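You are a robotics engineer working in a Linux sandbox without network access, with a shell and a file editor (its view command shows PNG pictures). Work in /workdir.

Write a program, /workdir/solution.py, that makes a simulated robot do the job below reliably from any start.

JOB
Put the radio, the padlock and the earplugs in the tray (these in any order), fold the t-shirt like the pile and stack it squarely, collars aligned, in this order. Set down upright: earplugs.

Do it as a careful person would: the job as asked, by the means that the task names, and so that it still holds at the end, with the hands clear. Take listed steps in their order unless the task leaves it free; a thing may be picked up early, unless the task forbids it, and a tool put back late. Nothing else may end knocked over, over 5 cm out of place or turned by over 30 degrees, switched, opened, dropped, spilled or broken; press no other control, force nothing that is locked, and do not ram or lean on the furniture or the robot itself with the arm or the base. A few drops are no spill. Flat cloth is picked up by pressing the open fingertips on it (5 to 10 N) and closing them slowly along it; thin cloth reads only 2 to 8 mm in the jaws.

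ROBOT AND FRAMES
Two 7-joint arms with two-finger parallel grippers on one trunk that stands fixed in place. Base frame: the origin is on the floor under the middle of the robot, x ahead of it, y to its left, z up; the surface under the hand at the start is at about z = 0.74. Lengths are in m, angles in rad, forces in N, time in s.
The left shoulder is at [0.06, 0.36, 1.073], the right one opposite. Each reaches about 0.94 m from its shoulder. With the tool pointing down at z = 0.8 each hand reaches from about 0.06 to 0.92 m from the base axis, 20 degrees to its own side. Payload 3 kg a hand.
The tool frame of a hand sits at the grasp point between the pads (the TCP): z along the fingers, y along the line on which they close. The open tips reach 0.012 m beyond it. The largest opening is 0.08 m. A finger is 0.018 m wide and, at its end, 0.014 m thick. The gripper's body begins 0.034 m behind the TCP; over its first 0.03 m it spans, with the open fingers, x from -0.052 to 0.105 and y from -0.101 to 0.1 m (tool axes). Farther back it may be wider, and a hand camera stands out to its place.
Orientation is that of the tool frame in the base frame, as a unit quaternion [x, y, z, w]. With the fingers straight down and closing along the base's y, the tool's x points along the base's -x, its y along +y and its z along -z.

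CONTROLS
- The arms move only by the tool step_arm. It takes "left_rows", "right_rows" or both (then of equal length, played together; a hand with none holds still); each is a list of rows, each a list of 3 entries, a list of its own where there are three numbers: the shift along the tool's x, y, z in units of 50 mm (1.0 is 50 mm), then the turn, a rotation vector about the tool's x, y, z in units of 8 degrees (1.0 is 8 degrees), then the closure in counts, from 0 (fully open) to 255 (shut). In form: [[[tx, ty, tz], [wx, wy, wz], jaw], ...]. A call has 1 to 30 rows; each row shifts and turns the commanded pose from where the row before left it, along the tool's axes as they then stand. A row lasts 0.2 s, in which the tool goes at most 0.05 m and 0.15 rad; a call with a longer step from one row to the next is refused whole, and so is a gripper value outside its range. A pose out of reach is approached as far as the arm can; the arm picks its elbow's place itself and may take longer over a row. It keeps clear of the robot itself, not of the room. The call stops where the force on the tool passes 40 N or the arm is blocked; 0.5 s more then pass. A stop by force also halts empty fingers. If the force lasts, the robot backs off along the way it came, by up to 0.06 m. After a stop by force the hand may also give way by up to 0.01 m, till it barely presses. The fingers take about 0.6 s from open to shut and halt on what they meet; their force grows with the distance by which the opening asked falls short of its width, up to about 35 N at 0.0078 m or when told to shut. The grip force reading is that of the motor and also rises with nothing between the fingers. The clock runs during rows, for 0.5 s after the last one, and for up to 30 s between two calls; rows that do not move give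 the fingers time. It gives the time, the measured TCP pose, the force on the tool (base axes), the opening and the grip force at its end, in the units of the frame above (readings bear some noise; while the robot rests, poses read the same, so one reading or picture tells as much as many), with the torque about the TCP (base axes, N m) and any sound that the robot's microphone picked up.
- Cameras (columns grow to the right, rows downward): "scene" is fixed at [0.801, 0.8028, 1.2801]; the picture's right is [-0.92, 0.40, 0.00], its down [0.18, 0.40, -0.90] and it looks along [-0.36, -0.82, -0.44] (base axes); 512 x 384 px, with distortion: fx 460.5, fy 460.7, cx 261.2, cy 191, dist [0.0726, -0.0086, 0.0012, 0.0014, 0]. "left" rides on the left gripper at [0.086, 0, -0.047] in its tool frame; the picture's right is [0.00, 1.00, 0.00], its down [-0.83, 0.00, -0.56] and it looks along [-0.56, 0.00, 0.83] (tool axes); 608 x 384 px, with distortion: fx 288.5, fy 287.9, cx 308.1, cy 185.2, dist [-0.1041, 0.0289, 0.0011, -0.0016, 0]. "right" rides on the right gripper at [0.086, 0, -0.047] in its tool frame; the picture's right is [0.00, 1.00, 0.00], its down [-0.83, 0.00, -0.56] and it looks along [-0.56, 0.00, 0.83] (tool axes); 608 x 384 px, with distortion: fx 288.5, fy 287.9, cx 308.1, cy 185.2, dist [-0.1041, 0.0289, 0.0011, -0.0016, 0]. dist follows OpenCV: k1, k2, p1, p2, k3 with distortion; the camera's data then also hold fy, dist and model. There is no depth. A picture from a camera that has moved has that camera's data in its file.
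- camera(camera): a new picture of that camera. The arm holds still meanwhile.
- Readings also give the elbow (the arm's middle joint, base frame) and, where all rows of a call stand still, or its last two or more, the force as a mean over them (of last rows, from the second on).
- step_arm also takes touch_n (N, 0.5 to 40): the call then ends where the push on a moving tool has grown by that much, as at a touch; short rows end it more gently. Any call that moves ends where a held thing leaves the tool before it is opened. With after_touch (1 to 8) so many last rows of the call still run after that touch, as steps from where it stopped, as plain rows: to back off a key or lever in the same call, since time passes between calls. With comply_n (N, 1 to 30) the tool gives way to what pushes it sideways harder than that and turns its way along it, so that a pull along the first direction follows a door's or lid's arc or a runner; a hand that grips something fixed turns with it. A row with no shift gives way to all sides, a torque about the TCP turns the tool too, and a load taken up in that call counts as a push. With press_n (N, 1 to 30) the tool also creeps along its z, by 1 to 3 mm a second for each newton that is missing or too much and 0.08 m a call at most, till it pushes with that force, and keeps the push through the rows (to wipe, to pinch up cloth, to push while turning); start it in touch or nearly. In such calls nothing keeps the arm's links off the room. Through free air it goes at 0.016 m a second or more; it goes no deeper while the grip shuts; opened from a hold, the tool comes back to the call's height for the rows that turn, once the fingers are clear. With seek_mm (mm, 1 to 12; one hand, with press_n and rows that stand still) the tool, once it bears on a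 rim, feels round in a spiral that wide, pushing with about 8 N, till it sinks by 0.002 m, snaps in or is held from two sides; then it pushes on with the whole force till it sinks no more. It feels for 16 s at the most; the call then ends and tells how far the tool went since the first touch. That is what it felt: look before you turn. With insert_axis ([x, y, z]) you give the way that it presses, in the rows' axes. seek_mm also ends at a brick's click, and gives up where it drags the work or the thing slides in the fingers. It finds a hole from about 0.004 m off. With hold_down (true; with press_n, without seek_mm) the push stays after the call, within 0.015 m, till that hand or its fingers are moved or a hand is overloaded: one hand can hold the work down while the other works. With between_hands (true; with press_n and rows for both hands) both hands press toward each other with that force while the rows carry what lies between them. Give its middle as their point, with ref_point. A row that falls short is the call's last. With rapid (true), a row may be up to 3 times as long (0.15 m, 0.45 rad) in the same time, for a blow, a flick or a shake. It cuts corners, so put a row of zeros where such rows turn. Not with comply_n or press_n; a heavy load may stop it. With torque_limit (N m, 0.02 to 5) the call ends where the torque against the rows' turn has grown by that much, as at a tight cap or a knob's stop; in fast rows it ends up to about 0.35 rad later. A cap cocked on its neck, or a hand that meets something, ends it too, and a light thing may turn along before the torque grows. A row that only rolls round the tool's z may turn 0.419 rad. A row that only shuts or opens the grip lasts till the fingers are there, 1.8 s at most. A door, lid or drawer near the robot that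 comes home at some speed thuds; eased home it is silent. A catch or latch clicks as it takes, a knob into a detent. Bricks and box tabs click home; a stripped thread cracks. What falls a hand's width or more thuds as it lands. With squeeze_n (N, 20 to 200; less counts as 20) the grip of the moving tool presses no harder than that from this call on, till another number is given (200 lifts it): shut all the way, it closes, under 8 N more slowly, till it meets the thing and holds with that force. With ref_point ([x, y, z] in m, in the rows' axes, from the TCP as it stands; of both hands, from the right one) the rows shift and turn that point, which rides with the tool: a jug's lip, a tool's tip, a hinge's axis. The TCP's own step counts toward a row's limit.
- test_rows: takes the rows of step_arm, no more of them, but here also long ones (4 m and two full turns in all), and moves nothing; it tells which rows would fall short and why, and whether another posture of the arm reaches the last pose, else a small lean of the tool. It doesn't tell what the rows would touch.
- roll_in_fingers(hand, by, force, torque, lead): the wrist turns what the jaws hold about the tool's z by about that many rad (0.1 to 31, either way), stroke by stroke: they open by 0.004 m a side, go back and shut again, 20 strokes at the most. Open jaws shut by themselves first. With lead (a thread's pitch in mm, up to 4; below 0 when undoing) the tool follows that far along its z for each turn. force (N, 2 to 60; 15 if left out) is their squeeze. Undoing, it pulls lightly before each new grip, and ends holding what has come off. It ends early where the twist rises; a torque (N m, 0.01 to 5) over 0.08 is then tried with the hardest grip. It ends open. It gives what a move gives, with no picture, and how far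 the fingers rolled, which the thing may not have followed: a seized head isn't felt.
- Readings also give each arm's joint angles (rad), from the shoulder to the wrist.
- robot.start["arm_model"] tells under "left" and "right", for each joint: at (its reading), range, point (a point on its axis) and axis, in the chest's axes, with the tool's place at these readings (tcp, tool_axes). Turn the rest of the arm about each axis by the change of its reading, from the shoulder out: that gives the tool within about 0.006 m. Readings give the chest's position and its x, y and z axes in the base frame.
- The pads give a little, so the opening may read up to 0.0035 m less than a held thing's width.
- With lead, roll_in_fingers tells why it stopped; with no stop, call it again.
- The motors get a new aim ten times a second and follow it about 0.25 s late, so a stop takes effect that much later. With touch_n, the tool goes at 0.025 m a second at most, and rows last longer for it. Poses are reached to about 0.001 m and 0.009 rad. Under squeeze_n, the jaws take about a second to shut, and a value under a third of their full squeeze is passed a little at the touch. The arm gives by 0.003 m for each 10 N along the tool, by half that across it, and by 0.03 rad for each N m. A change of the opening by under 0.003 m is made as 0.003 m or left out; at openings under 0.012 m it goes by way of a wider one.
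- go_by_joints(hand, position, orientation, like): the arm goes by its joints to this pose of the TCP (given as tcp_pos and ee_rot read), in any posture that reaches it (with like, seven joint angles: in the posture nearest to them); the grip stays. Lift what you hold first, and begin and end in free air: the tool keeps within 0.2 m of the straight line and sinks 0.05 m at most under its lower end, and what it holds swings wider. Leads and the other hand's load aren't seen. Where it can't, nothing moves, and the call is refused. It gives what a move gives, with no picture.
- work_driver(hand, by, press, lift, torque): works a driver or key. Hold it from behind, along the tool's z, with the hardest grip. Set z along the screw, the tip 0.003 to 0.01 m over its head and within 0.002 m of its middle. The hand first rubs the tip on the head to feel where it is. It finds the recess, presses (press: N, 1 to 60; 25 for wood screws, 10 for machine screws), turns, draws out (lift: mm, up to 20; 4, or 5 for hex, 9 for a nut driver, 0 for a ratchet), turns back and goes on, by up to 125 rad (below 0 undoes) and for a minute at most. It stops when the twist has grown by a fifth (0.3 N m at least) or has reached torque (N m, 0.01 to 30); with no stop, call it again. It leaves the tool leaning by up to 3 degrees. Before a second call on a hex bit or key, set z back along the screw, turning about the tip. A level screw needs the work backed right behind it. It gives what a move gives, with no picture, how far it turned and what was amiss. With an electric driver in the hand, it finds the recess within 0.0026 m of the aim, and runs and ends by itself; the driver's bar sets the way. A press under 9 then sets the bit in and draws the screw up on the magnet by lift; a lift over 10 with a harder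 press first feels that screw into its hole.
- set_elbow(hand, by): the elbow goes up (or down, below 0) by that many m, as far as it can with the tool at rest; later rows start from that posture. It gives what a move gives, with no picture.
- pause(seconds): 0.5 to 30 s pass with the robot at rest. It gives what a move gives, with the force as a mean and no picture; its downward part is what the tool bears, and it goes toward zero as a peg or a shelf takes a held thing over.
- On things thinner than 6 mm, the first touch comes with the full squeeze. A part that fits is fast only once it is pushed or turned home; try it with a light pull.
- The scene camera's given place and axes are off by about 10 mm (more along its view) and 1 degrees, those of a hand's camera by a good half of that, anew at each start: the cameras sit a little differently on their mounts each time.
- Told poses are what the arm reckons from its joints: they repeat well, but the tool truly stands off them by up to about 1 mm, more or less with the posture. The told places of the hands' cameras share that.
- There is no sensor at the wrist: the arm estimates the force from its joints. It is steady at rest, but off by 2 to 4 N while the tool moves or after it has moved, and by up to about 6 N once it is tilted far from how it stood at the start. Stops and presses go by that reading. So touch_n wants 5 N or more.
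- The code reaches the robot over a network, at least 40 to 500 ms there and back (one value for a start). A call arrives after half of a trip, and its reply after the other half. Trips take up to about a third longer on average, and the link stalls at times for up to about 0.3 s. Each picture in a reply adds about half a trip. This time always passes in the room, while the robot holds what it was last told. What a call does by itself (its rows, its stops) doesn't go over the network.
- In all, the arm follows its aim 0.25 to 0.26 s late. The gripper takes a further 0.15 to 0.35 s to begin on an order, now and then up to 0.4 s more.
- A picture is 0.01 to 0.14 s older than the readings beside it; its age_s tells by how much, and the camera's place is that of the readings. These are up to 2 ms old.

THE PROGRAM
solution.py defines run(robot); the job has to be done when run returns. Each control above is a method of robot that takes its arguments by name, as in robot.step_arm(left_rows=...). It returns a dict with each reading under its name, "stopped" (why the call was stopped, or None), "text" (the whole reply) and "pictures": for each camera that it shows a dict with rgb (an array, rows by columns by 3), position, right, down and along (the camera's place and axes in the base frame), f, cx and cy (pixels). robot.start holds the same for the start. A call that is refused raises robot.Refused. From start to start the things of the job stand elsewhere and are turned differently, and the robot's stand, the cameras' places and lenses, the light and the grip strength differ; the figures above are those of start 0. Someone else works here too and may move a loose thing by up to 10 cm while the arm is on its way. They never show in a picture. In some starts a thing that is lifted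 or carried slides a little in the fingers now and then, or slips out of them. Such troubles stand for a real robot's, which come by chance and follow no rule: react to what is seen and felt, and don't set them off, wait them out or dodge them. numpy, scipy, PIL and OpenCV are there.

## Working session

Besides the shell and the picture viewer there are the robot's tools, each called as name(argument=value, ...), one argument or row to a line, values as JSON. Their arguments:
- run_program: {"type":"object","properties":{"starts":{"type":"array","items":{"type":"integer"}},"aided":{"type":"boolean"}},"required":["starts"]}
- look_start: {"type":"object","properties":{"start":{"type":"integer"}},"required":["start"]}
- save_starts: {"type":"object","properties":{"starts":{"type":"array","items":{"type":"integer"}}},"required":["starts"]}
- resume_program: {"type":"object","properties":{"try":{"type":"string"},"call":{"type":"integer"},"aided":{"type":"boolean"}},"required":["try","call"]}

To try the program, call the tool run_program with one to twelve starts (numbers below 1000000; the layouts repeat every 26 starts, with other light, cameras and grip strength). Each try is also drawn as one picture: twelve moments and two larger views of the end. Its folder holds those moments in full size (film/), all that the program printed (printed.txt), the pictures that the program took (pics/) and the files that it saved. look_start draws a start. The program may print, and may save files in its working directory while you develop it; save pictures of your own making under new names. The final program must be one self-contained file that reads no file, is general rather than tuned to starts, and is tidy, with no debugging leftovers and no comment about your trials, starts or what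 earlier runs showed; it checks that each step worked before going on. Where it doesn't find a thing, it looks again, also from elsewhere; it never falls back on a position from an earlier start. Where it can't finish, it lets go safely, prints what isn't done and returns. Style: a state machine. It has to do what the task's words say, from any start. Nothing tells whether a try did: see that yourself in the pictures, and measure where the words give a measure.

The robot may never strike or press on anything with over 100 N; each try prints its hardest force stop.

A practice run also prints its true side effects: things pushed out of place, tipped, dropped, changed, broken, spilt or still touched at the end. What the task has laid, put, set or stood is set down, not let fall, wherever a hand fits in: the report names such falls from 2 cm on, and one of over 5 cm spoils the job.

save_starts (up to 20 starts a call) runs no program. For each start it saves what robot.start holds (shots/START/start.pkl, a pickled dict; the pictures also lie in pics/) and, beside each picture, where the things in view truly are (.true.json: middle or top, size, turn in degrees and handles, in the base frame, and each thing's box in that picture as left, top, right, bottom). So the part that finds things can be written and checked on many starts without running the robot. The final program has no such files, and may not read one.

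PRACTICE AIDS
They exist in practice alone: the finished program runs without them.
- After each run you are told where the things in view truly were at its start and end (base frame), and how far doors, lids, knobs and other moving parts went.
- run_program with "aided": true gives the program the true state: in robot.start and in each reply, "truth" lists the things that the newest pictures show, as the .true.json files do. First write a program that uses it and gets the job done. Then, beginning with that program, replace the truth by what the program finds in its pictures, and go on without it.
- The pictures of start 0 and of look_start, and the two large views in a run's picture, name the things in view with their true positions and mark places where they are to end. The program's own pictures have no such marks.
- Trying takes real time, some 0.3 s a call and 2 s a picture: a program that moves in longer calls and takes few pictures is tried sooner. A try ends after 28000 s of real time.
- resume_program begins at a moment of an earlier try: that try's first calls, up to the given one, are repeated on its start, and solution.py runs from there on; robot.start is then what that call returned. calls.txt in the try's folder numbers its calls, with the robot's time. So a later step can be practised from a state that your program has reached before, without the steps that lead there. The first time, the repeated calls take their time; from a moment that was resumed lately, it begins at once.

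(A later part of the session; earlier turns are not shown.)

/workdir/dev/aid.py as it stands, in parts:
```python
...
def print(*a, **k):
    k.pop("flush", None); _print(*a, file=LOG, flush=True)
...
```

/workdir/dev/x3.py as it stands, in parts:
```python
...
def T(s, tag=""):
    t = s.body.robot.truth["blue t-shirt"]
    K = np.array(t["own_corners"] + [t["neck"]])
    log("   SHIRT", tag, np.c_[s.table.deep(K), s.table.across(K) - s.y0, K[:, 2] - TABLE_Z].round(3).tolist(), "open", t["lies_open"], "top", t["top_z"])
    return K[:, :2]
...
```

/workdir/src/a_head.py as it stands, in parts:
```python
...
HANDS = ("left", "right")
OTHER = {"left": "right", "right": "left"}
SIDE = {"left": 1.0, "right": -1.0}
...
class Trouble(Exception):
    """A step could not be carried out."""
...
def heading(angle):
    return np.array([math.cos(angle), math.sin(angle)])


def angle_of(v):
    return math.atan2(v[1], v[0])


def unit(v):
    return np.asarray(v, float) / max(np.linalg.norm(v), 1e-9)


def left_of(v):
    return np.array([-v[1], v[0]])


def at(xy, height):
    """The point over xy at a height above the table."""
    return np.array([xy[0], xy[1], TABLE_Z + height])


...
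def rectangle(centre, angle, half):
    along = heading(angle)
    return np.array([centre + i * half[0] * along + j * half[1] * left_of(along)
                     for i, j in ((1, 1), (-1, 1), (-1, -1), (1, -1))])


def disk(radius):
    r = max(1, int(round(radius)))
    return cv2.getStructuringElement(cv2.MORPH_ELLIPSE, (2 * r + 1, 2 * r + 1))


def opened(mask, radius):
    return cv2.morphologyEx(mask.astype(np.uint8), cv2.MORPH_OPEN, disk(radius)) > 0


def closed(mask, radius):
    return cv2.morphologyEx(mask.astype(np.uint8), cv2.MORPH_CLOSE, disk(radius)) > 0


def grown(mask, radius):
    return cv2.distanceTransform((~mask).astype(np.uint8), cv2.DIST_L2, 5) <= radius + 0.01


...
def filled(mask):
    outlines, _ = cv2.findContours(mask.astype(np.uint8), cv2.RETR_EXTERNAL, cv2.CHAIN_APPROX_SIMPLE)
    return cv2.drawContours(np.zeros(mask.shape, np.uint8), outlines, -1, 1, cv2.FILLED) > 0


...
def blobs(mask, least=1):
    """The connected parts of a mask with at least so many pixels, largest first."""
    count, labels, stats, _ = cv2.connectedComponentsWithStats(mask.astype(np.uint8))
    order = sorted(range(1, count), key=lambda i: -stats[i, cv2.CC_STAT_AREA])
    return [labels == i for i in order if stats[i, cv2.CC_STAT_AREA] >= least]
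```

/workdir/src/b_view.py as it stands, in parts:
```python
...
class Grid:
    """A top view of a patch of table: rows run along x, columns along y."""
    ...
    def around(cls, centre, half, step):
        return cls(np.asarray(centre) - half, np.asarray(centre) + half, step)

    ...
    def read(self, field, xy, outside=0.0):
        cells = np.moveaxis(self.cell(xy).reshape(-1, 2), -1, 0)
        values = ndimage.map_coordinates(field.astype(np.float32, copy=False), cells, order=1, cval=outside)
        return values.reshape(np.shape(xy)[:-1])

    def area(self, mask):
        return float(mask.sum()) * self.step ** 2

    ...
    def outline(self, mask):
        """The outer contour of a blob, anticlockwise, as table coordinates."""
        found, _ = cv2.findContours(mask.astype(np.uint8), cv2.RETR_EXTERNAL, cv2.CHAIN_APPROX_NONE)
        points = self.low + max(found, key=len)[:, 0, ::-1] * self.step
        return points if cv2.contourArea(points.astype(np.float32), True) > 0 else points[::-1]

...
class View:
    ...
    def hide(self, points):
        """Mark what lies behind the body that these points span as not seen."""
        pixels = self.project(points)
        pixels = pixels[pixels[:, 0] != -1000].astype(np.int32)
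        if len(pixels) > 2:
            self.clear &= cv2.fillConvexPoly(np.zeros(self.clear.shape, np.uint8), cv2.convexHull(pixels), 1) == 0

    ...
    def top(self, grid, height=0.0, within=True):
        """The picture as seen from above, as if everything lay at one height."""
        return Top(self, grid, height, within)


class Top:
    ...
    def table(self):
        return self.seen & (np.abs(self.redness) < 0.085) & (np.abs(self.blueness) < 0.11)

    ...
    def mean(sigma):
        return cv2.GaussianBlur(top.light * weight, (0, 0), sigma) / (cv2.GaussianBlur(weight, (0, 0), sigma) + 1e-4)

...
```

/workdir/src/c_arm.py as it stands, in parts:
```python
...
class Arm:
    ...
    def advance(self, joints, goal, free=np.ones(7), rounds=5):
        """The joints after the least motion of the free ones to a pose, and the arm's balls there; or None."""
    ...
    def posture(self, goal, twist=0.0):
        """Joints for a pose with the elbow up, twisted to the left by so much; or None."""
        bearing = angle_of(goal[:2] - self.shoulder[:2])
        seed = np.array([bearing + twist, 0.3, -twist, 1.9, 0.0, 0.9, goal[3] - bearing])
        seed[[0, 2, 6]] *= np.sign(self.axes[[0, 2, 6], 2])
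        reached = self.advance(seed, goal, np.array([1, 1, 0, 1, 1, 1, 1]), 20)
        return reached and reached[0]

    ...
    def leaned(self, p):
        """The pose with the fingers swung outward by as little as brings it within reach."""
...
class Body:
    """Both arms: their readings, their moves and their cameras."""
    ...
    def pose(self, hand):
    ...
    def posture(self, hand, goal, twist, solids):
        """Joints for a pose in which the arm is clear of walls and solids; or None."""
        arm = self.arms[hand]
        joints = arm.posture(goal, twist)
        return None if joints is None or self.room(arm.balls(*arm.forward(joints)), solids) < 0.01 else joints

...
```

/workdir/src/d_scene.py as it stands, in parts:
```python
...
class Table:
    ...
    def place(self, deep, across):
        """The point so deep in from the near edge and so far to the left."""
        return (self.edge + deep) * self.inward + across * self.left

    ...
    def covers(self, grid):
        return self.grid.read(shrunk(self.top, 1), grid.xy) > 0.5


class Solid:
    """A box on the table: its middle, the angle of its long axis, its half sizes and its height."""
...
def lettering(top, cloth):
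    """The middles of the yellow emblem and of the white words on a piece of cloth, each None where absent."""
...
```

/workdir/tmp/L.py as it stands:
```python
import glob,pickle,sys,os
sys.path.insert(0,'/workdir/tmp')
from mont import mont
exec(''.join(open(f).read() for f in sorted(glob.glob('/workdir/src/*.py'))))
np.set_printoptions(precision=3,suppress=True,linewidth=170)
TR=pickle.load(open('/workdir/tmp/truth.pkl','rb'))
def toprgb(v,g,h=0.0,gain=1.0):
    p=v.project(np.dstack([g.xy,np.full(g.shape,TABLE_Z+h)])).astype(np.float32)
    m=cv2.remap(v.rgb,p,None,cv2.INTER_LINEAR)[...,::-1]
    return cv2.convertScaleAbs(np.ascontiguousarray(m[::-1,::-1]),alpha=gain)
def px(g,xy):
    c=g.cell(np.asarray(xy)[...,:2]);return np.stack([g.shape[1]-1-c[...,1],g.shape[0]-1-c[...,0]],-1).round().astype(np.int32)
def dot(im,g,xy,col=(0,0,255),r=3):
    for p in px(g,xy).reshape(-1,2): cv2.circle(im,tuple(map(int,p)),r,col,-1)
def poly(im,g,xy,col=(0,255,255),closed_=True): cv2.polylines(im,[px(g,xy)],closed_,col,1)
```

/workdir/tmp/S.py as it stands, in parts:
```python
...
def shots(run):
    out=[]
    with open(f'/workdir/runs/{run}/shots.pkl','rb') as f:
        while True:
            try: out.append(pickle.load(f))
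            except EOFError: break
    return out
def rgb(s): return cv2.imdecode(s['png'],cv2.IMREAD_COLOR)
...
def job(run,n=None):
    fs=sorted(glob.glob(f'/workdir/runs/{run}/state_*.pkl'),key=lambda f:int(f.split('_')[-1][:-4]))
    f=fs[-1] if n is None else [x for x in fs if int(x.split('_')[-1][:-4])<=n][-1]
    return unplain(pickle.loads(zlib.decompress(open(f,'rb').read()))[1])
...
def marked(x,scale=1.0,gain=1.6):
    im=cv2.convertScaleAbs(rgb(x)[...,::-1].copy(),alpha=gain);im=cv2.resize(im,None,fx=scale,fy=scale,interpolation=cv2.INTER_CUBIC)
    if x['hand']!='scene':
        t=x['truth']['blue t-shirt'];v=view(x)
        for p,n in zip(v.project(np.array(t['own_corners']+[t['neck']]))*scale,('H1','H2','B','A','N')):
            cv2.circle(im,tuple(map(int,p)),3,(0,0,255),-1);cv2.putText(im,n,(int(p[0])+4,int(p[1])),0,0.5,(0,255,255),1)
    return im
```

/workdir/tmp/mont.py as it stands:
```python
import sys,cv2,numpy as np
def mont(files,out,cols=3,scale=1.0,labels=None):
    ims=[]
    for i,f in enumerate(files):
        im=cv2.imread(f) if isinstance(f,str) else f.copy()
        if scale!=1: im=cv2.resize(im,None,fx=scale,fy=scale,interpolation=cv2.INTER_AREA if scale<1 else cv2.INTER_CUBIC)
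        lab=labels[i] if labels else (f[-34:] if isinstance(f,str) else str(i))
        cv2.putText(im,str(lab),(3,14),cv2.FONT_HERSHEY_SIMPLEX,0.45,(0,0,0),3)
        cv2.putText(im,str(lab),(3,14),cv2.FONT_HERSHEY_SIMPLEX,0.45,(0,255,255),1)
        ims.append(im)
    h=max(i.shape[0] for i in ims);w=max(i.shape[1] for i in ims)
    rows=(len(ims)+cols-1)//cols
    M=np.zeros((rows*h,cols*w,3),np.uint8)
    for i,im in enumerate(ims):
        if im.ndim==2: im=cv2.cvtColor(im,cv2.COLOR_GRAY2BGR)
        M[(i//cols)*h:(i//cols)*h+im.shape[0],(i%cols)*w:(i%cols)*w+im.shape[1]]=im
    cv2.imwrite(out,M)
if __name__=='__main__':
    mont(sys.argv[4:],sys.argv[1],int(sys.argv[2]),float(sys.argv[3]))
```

```bash
cd /workdir && export PYTHONPATH=$PYTHONPATH:tmp && cat > tmp/M.py <<'E'
from S import *
# M.py cols scale run:idx,idx ...  (marked with truth)
ims=[];labs=[]
for a in sys.argv[3:]:
    r,i=a.split(':');S=shots(r)
    if i[0].isalpha(): i=','.join(str(k) for k,x in enumerate(S) if x['state'] in i.split(',') or x['state']+'/'+x['hand'][0] in i.split(',')) or '9999'
    idx=range(*[int(x) if x else len(S) for x in i.split('..')]) if '..' in i else map(int,i.split(','))
    for k in idx:
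        if k<len(S):
            x=S[k]
            ims.append(marked(x,1.0,1.4) if 'blue t-shirt' in x['truth'] else cv2.convertScaleAbs(rgb(x)[...,::-1].copy(),alpha=1.4));labs.append(f"{r[4:]} {k} #{x['n']} {x['state']} {x['hand'][0]}")
mont(ims,'tmp/a.png',int(sys.argv[1]),float(sys.argv[2]),labs)
E
python3 tmp/M.py 3 1.0 009_start2:22..34
```

```text
(no output)
```

View /workdir/tmp/a.png

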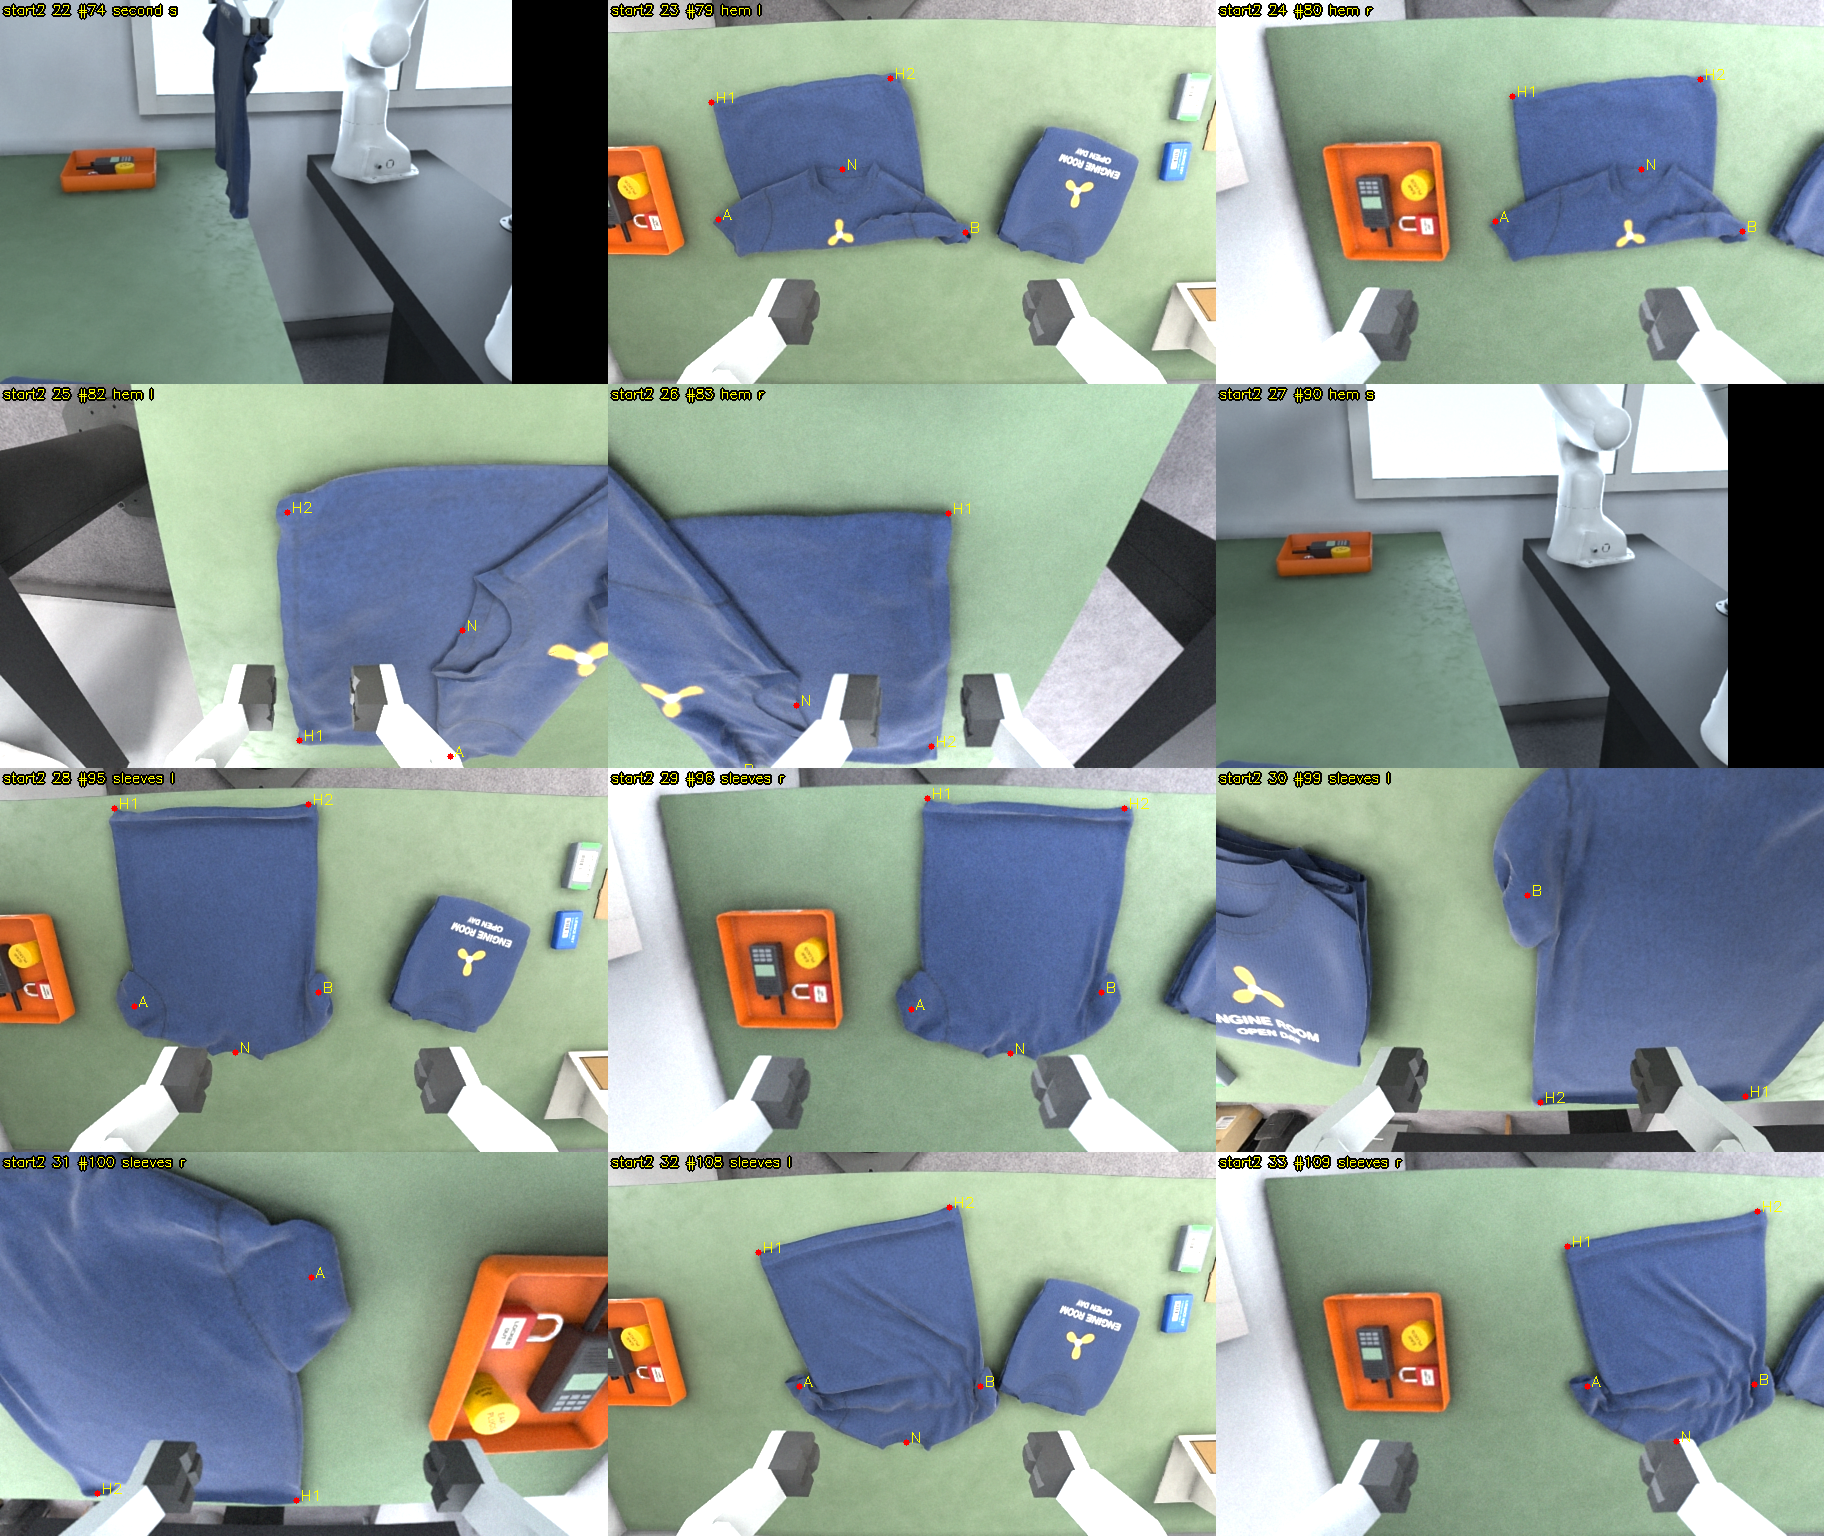

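```bash
cd /workdir && export PYTHONPATH=$PYTHONPATH:tmp && python3 tmp/M.py 3 1.0 009_start3:29..33 009_start1:19 009_start9:23,24 009_start22:9 009_start3:34
```

```text
(no output)
```

View /workdir/tmp/a.png

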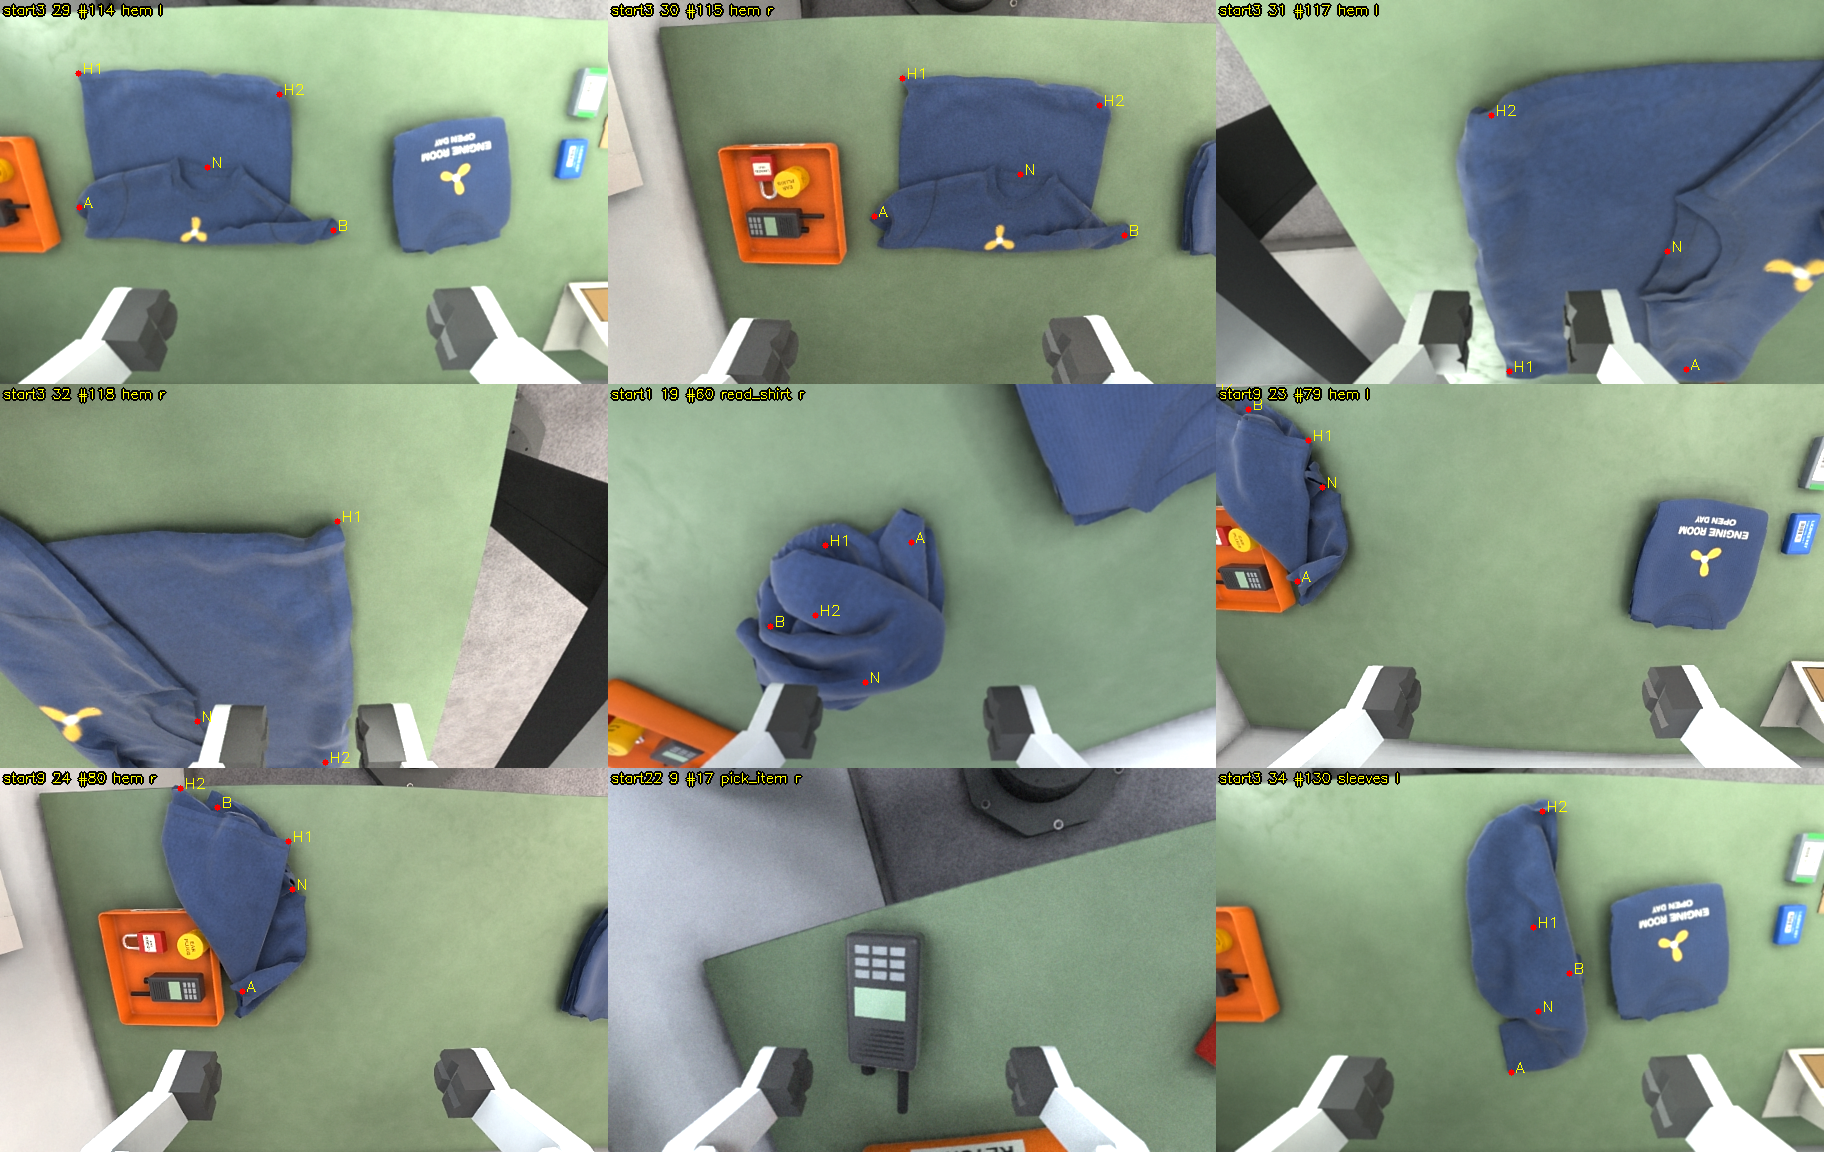

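```bash
cd /workdir && export PYTHONPATH=$PYTHONPATH:tmp && cat > tmp/k1.py <<'E'
from L import *
def apart(a,b): return (np.linalg.norm(a[:,None,:3]-b[None,:,:3],axis=-1)-a[:,None,3]-b[None,:,3]).min()
EDGE={0:.44,4:.44,8:.44,15:.44,18:.49,19:.49,3:.34,16:.34,22:.34,25:.29,12:.24,17:.24}
for n in range(26):
    if n==21: continue
    st=pickle.load(open(f'shots/{n}/start.pkl','rb'));T=TR[n]
    class R: start=st;Refused=KeyError
    b=Body(R);edge=EDGE.get(n,.39)
    tl=T['tray']['centre'][1]+0.1
    if 'pile_top' not in T: print(n,'no pile');continue
    pc=np.array(T['pile_top']['centre'][:2]);pa=math.radians(T['pile_top']['yaw']+90)
    pr=rectangle(pc,pa,(0.11,0.1))[:,1].min()
    yc=np.clip(0,tl+0.24,pr-0.24)
    M=np.array([max(edge+0.035,0.36),yc]);s=f"{n:2d} edge {edge} pile {pc.round(2)} {math.degrees(pa):4.0f} strip {tl:.2f}..{pr:.2f} yc {yc:.2f}"
    for sg in (1,-1):
        best=[]
        for fh in HANDS:
            nh=OTHER[fh]
            for fy,ny,ft,nt in itertools.product((-SIDE[fh]*math.pi,0),(0,),(0,0.5*SIDE[fh]),(0,0.5*SIDE[nh])):
                B={};lean=0
                for h,y,tw,(d,a) in ((fh,fy,ft,(0.385,0.185)),(nh,ny,nt,(0.02,0.145))):
                    r=a-0.1;arm=b.arms[h];P=[arm.leaned(pose(M+(d,sg*(0.1+r*math.cos(t))),0.016+0.8*r*math.sin(t),y)) for t in np.linspace(0,math.pi,5)]
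                    if h==fh: lean=max(np.hypot(p[4],p[5]) for p in P);roll=max(abs(p[5]) for p in P)
                    q=arm.posture(P[0],tw);bs=[]
                    for p in P:
                        r_=None if q is None else arm.advance(q,p)
                        if r_ is None: bs=None;break
                        q=r_[0];bs.append(r_[1])
                    B[h]=bs
                if None in B.values(): continue
                room=min(b.room(x,()) for h in B for x in B[h])
                best.append((min(apart(x,y) for x,y in zip(*B.values())),lean,fh[0],round(fy,1),ft,nt,room,roll))
        for fh in 'lr':
            c=[x for x in best if x[2]==fh and x[6]>0.0]
            if c:
                x=max(c,key=lambda x:min(x[0],0.06)-0.01*(abs(x[4])+abs(x[5])));s+=f" | {fh} gap {x[0]:.2f} lean {x[1]:.2f} roll {x[7]:.2f} t{x[4]:.1f},{x[5]:.1f}"
            else: s+=f" | {fh} -"
        s+=' ||'
    print(s)
E
python3 tmp/k1.py
```

```text
 0 edge 0.44 pile [0.78 0.33]   18 strip -0.30..0.20 yc -0.04 | l - | r - || | l - | r - ||
 1 edge 0.39 pile [0.65 0.3 ]   -8 strip -0.35..0.19 yc -0.05 | l - | r - || | l - | r gap 0.03 lean 0.26 roll 0.10 t-0.5,0.0 ||
 2 edge 0.39 pile [0.69 0.45]  -16 strip -0.30..0.32 yc 0.00 | l gap -0.01 lean 0.43 roll 0.18 t0.5,0.0 | r - || | l - | r gap 0.05 lean 0.43 roll 0.18 t-0.5,0.0 ||
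 3 edge 0.34 pile [0.62 0.42]   12 strip -0.30..0.30 yc 0.00 | l gap 0.03 lean 0.12 roll 0.05 t0.5,0.0 | r - || | l - | r gap 0.06 lean 0.12 roll 0.05 t-0.5,0.0 ||
 4 edge 0.44 pile [0.75 0.44]   26 strip -0.30..0.30 yc 0.00 | l - | r - || | l - | r - ||
 5 edge 0.39 pile [0.69 0.53]   16 strip -0.25..0.40 yc 0.00 | l gap -0.01 lean 0.43 roll 0.18 t0.5,0.0 | r - || | l - | r gap 0.05 lean 0.43 roll 0.18 t-0.5,0.0 ||
 6 edge 0.39 pile [0.78 0.41]   25 strip -0.25..0.27 yc 0.00 | l gap -0.01 lean 0.43 roll 0.18 t0.5,0.0 | r - || | l - | r gap 0.05 lean 0.43 roll 0.18 t-0.5,0.0 ||
 7 edge 0.39 pile [0.66 0.43]   15 strip -0.25..0.31 yc 0.00 | l gap -0.01 lean 0.43 roll 0.18 t0.5,0.0 | r - || | l - | r gap 0.05 lean 0.43 roll 0.18 t-0.5,0.0 ||
 8 edge 0.44 pile [0.75 0.4 ]    0 strip -0.35..0.30 yc 0.00 | l - | r - || | l - | r - ||
 9 edge 0.39 pile [0.68 0.22]   -2 strip -0.55..0.12 yc -0.12 | l - | r - || | l - | r gap 0.00 lean 0.13 roll 0.04 t-0.5,0.0 ||
10 edge 0.39 pile [0.62 0.47]  -13 strip -0.25..0.35 yc 0.00 | l gap -0.01 lean 0.43 roll 0.18 t0.5,0.0 | r - || | l - | r gap 0.05 lean 0.43 roll 0.18 t-0.5,0.0 ||
11 edge 0.39 pile [0.76 0.39]    7 strip -0.25..0.28 yc 0.00 | l gap -0.01 lean 0.43 roll 0.18 t0.5,0.0 | r - || | l - | r gap 0.05 lean 0.43 roll 0.18 t-0.5,0.0 ||
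12 edge 0.24 pile [0.6  0.47]    2 strip -0.30..0.36 yc 0.00 | l gap 0.05 lean 0.04 roll 0.02 t0.5,0.0 | r - || | l - | r gap 0.06 lean 0.04 roll 0.02 t-0.5,0.0 ||
13 edge 0.39 pile [0.58 0.47]    7 strip -0.25..0.36 yc 0.00 | l gap -0.01 lean 0.43 roll 0.18 t0.5,0.0 | r - || | l - | r gap 0.05 lean 0.43 roll 0.18 t-0.5,0.0 ||
14 no pile
15 edge 0.44 pile [0.77 0.47]    6 strip -0.26..0.36 yc 0.00 | l - | r - || | l - | r - ||
16 no pile
17 edge 0.24 pile [0.54 0.47]    2 strip -0.30..0.37 yc 0.00 | l gap 0.05 lean 0.04 roll 0.02 t0.5,0.0 | r - || | l - | r gap 0.06 lean 0.04 roll 0.02 t-0.5,0.0 ||
18 edge 0.49 pile [0.82 0.32]  -22 strip -0.40..0.19 yc -0.05 | l - | r - || | l - | r - ||
19 edge 0.49 pile [0.85 0.52]   14 strip -0.25..0.39 yc 0.00 | l - | r - || | l - | r - ||
20 edge 0.39 pile [0.64 0.31]   -4 strip -0.35..0.20 yc -0.04 | l gap 0.00 lean 0.63 roll 0.29 t0.5,0.0 | r - || | l - | r gap 0.03 lean 0.31 roll 0.12 t-0.5,0.0 ||
22 no pile
23 no pile
24 edge 0.39 pile [0.7  0.41]  -10 strip -0.35..0.29 yc 0.00 | l gap -0.01 lean 0.43 roll 0.18 t0.5,0.0 | r - || | l - | r gap 0.05 lean 0.43 roll 0.18 t-0.5,0.0 ||
25 edge 0.29 pile [0.54 0.31]   13 strip -0.45..0.19 yc -0.05 | l gap 0.03 lean 0.18 roll 0.09 t0.5,0.0 | r - || | l - | r gap 0.05 lean 0.00 roll 0.00 t-0.5,0.0 ||
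```

```bash
cd /workdir && export PYTHONPATH=$PYTHONPATH:tmp && cat > src/f_shirt.py <<'E'


# ---------------------------------------------------------------- the t-shirt

class Shirt:
    """The t-shirt as it shows from above: its outline, its tips and its straight edges."""

    def __init__(self, views, table, centre, solids, height=0.004):
        self.grid = grid = Grid.around(centre, 0.5, 0.002)
        for view, solid in itertools.product(views, solids):
            view.hide([at(c, h) for c in rectangle(solid.centre, solid.angle, solid.half + 0.008)
                       for h in (0.0, solid.height)])
        self.tops = [view.top(grid, height, table.covers(grid)) for view in views]
        self.seen = np.any([top.seen for top in self.tops], 0)
        bare = np.any([top.seen & ~self.fabric(top) for top in self.tops], 0)
        parts = blobs(opened(closed(self.seen & ~bare, 1), 1), 0.008 / grid.step ** 2)
        if not parts:
            raise Trouble("the t-shirt is not in view")
        self.mask = filled(parts[0])
        self.outline = grid.outline(self.mask)
        self.centre, self.area = grid.xy[self.mask].mean(0), grid.area(self.mask)

    @staticmethod
    def fabric(top):
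        blue = top.seen & (top.blueness - top.redness > 0.13) & (top.blueness > 0.19)
        emblem = top.seen & (top.redness > 0.12) & (top.blueness < 0.0) & grown(opened(blue, 2), 0.02 / top.grid.step)
        return blue | grown(opened(emblem, 1), 1)

    def tips(self, radius=0.022):
        """The sharp corners of the outline, each with the direction from it into the cloth."""
        kernel = disk(radius / self.grid.step).astype(np.float32)
        cover = cv2.filter2D((self.mask | ~self.seen).astype(np.float32), -1, kernel / kernel.sum())
        cover = self.grid.read(cover, self.outline)
        sharpest = cover == ndimage.minimum_filter1d(cover, int(0.06 / self.grid.step), mode="wrap")
        inner = self.grid.xy[self.mask]
        return [(tip, unit(inner[np.linalg.norm(inner - tip, axis=1) < radius].mean(0) - tip))
                for tip in self.outline[sharpest & (cover < 0.35)]]

    def reach(self, origin, way, offsets):
        """How far the cloth reaches from origin along way, on parallel lines so far to the left."""
        steps = np.arange(-0.3, 0.6, 0.001)
        points = origin + np.asarray(offsets)[:, None, None] * left_of(way) + steps[:, None] * way
        return np.where(self.grid.read(self.mask, points) > 0.5, steps, -0.3).max(1)

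    def edge(self, origin, way, first, last):
        """A stretch of the edge that faces way: its distance, its turn and how far it strays from straight."""
        offsets = np.linspace(first, last, 24)
        reach = self.reach(origin, way, offsets)
        slope = np.median((reach[12:] - reach[:12]) / (offsets[12:] - offsets[:12]))
        rest = reach - slope * (offsets - offsets.mean())
        return np.median(rest), -math.atan(slope), np.percentile(np.abs(rest - np.median(rest)), 90)

    def body(self, inward, length):
        """The box from the edge nearest the robot over so much of both sides; None unless all three are straight."""
        along = inward
        for _ in range(3):
            left, right = (self.outline[np.argmax(self.outline @ (side * left_of(along) - along))] for side in (1, -1))
            along = -left_of(unit(left - right))
        origin, half = (left + right) / 2, np.linalg.norm(left - right) / 2
        for _ in range(3):
            across = left_of(along)
            near = self.edge(origin, -along, -0.8 * half, 0.8 * half)
            left, right = self.edge(origin, across, -length, -0.03), self.edge(origin, -across, 0.03, length)
            origin, half = origin - near[0] * along + (left[0] - right[0]) / 2 * across, (left[0] + right[0]) / 2
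            turns = np.array([near[1], left[1], right[1]])
            along = heading(angle_of(along) + np.average(turns, weights=np.square([1.6 * half, length, length])))
        if half < 0.05 or max(near[2], left[2], right[2]) > 0.018 or np.ptp(turns) > 0.5 or along @ inward < 0.6:
            return None
        end = self.reach(origin, along, np.linspace(-0.07, 0.07, 15)).max()
        return Solid(origin + end / 2 * along, angle_of(along), (end / 2, half), 0.0)

    def printed(self):
        """The middles of the emblem and of the words, each None where it does not show."""
        marks = [lettering(top, self.mask) for top in self.tops]
        return tuple(next((m[i] for m in marks if m[i] is not None), None) for i in (0, 1))
E
cat > tmp/v3.py <<'E'
from S import *
ims=[];labs=[]
for r,idx in (('009_start2',(23,24)),('009_start2',(28,29)),('009_start2',(32,33)),('009_start3',(29,30)),('009_start3',(34,35)),('009_start9',(23,24)),('008_start1',(23,24)),('008_start2',(23,24)),('008_start3',(25,26)),('009_start2',(20,)),('009_start9',(20,)),('009_start1',(18,))):
    S=shots(r);J=job(r);t0=time.time()
    vs=[view(S[k]) for k in idx]
    sh=Shirt(vs,J.table,J.table.place(0.25,J.y0),[J.tray,J.pile]);g=sh.grid
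    b=sh.body(J.table.inward,0.12)
    im=toprgb(vs[0],g,0.004,1.4);poly(im,g,sh.outline,(255,255,255))
    for p,d in sh.tips(): dot(im,g,p)
    if b is not None: poly(im,g,b.corners)
    print(r,idx,round(sh.area,3),None if b is None else (2*b.half,round(b.angle,3)),sh.printed(),round(time.time()-t0,2))
    ims.append(im[80:420]);labs.append(f"{r} {idx}")
mont(ims,'tmp/a.png',4,0.95,labs)
E
python3 tmp/v3.py
```

```text
009_start2 (23, 24) 0.117 (array([0.308, 0.348]), 0.126) (array([0.762, 0.03 ]), None) 0.29
009_start2 (28, 29) 0.163 (array([0.472, 0.345]), -0.015) (None, None) 0.25
009_start2 (32, 33) 0.145 (array([0.45 , 0.344]), 0.19) (None, None) 0.24
009_start3 (29, 30) 0.114 (array([0.306, 0.347]), -0.066) (array([ 0.714, -0.029]), None) 0.24
009_start3 (34, 35) 0.075 None (None, None) 0.24
009_start9 (23, 24) 0.053 None (None, None) 0.24
008_start1 (23, 24) 0.078 None (array([ 0.512, -0.229]), array([ 0.522, -0.213])) 0.25
008_start2 (23, 24) 0.114 None (array([ 0.603, -0.082]), array([ 0.632, -0.074])) 0.25
008_start3 (25, 26) 0.123 None (array([ 0.566, -0.081]), array([ 0.597, -0.066])) 0.24
009_start2 (20,) 0.027 None (None, None) 0.16
009_start9 (20,) 0.024 (array([0.171, 0.128]), -0.207) (None, None) 0.15
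009_start1 (18,) 0.033 None (None, None) 0.16
```

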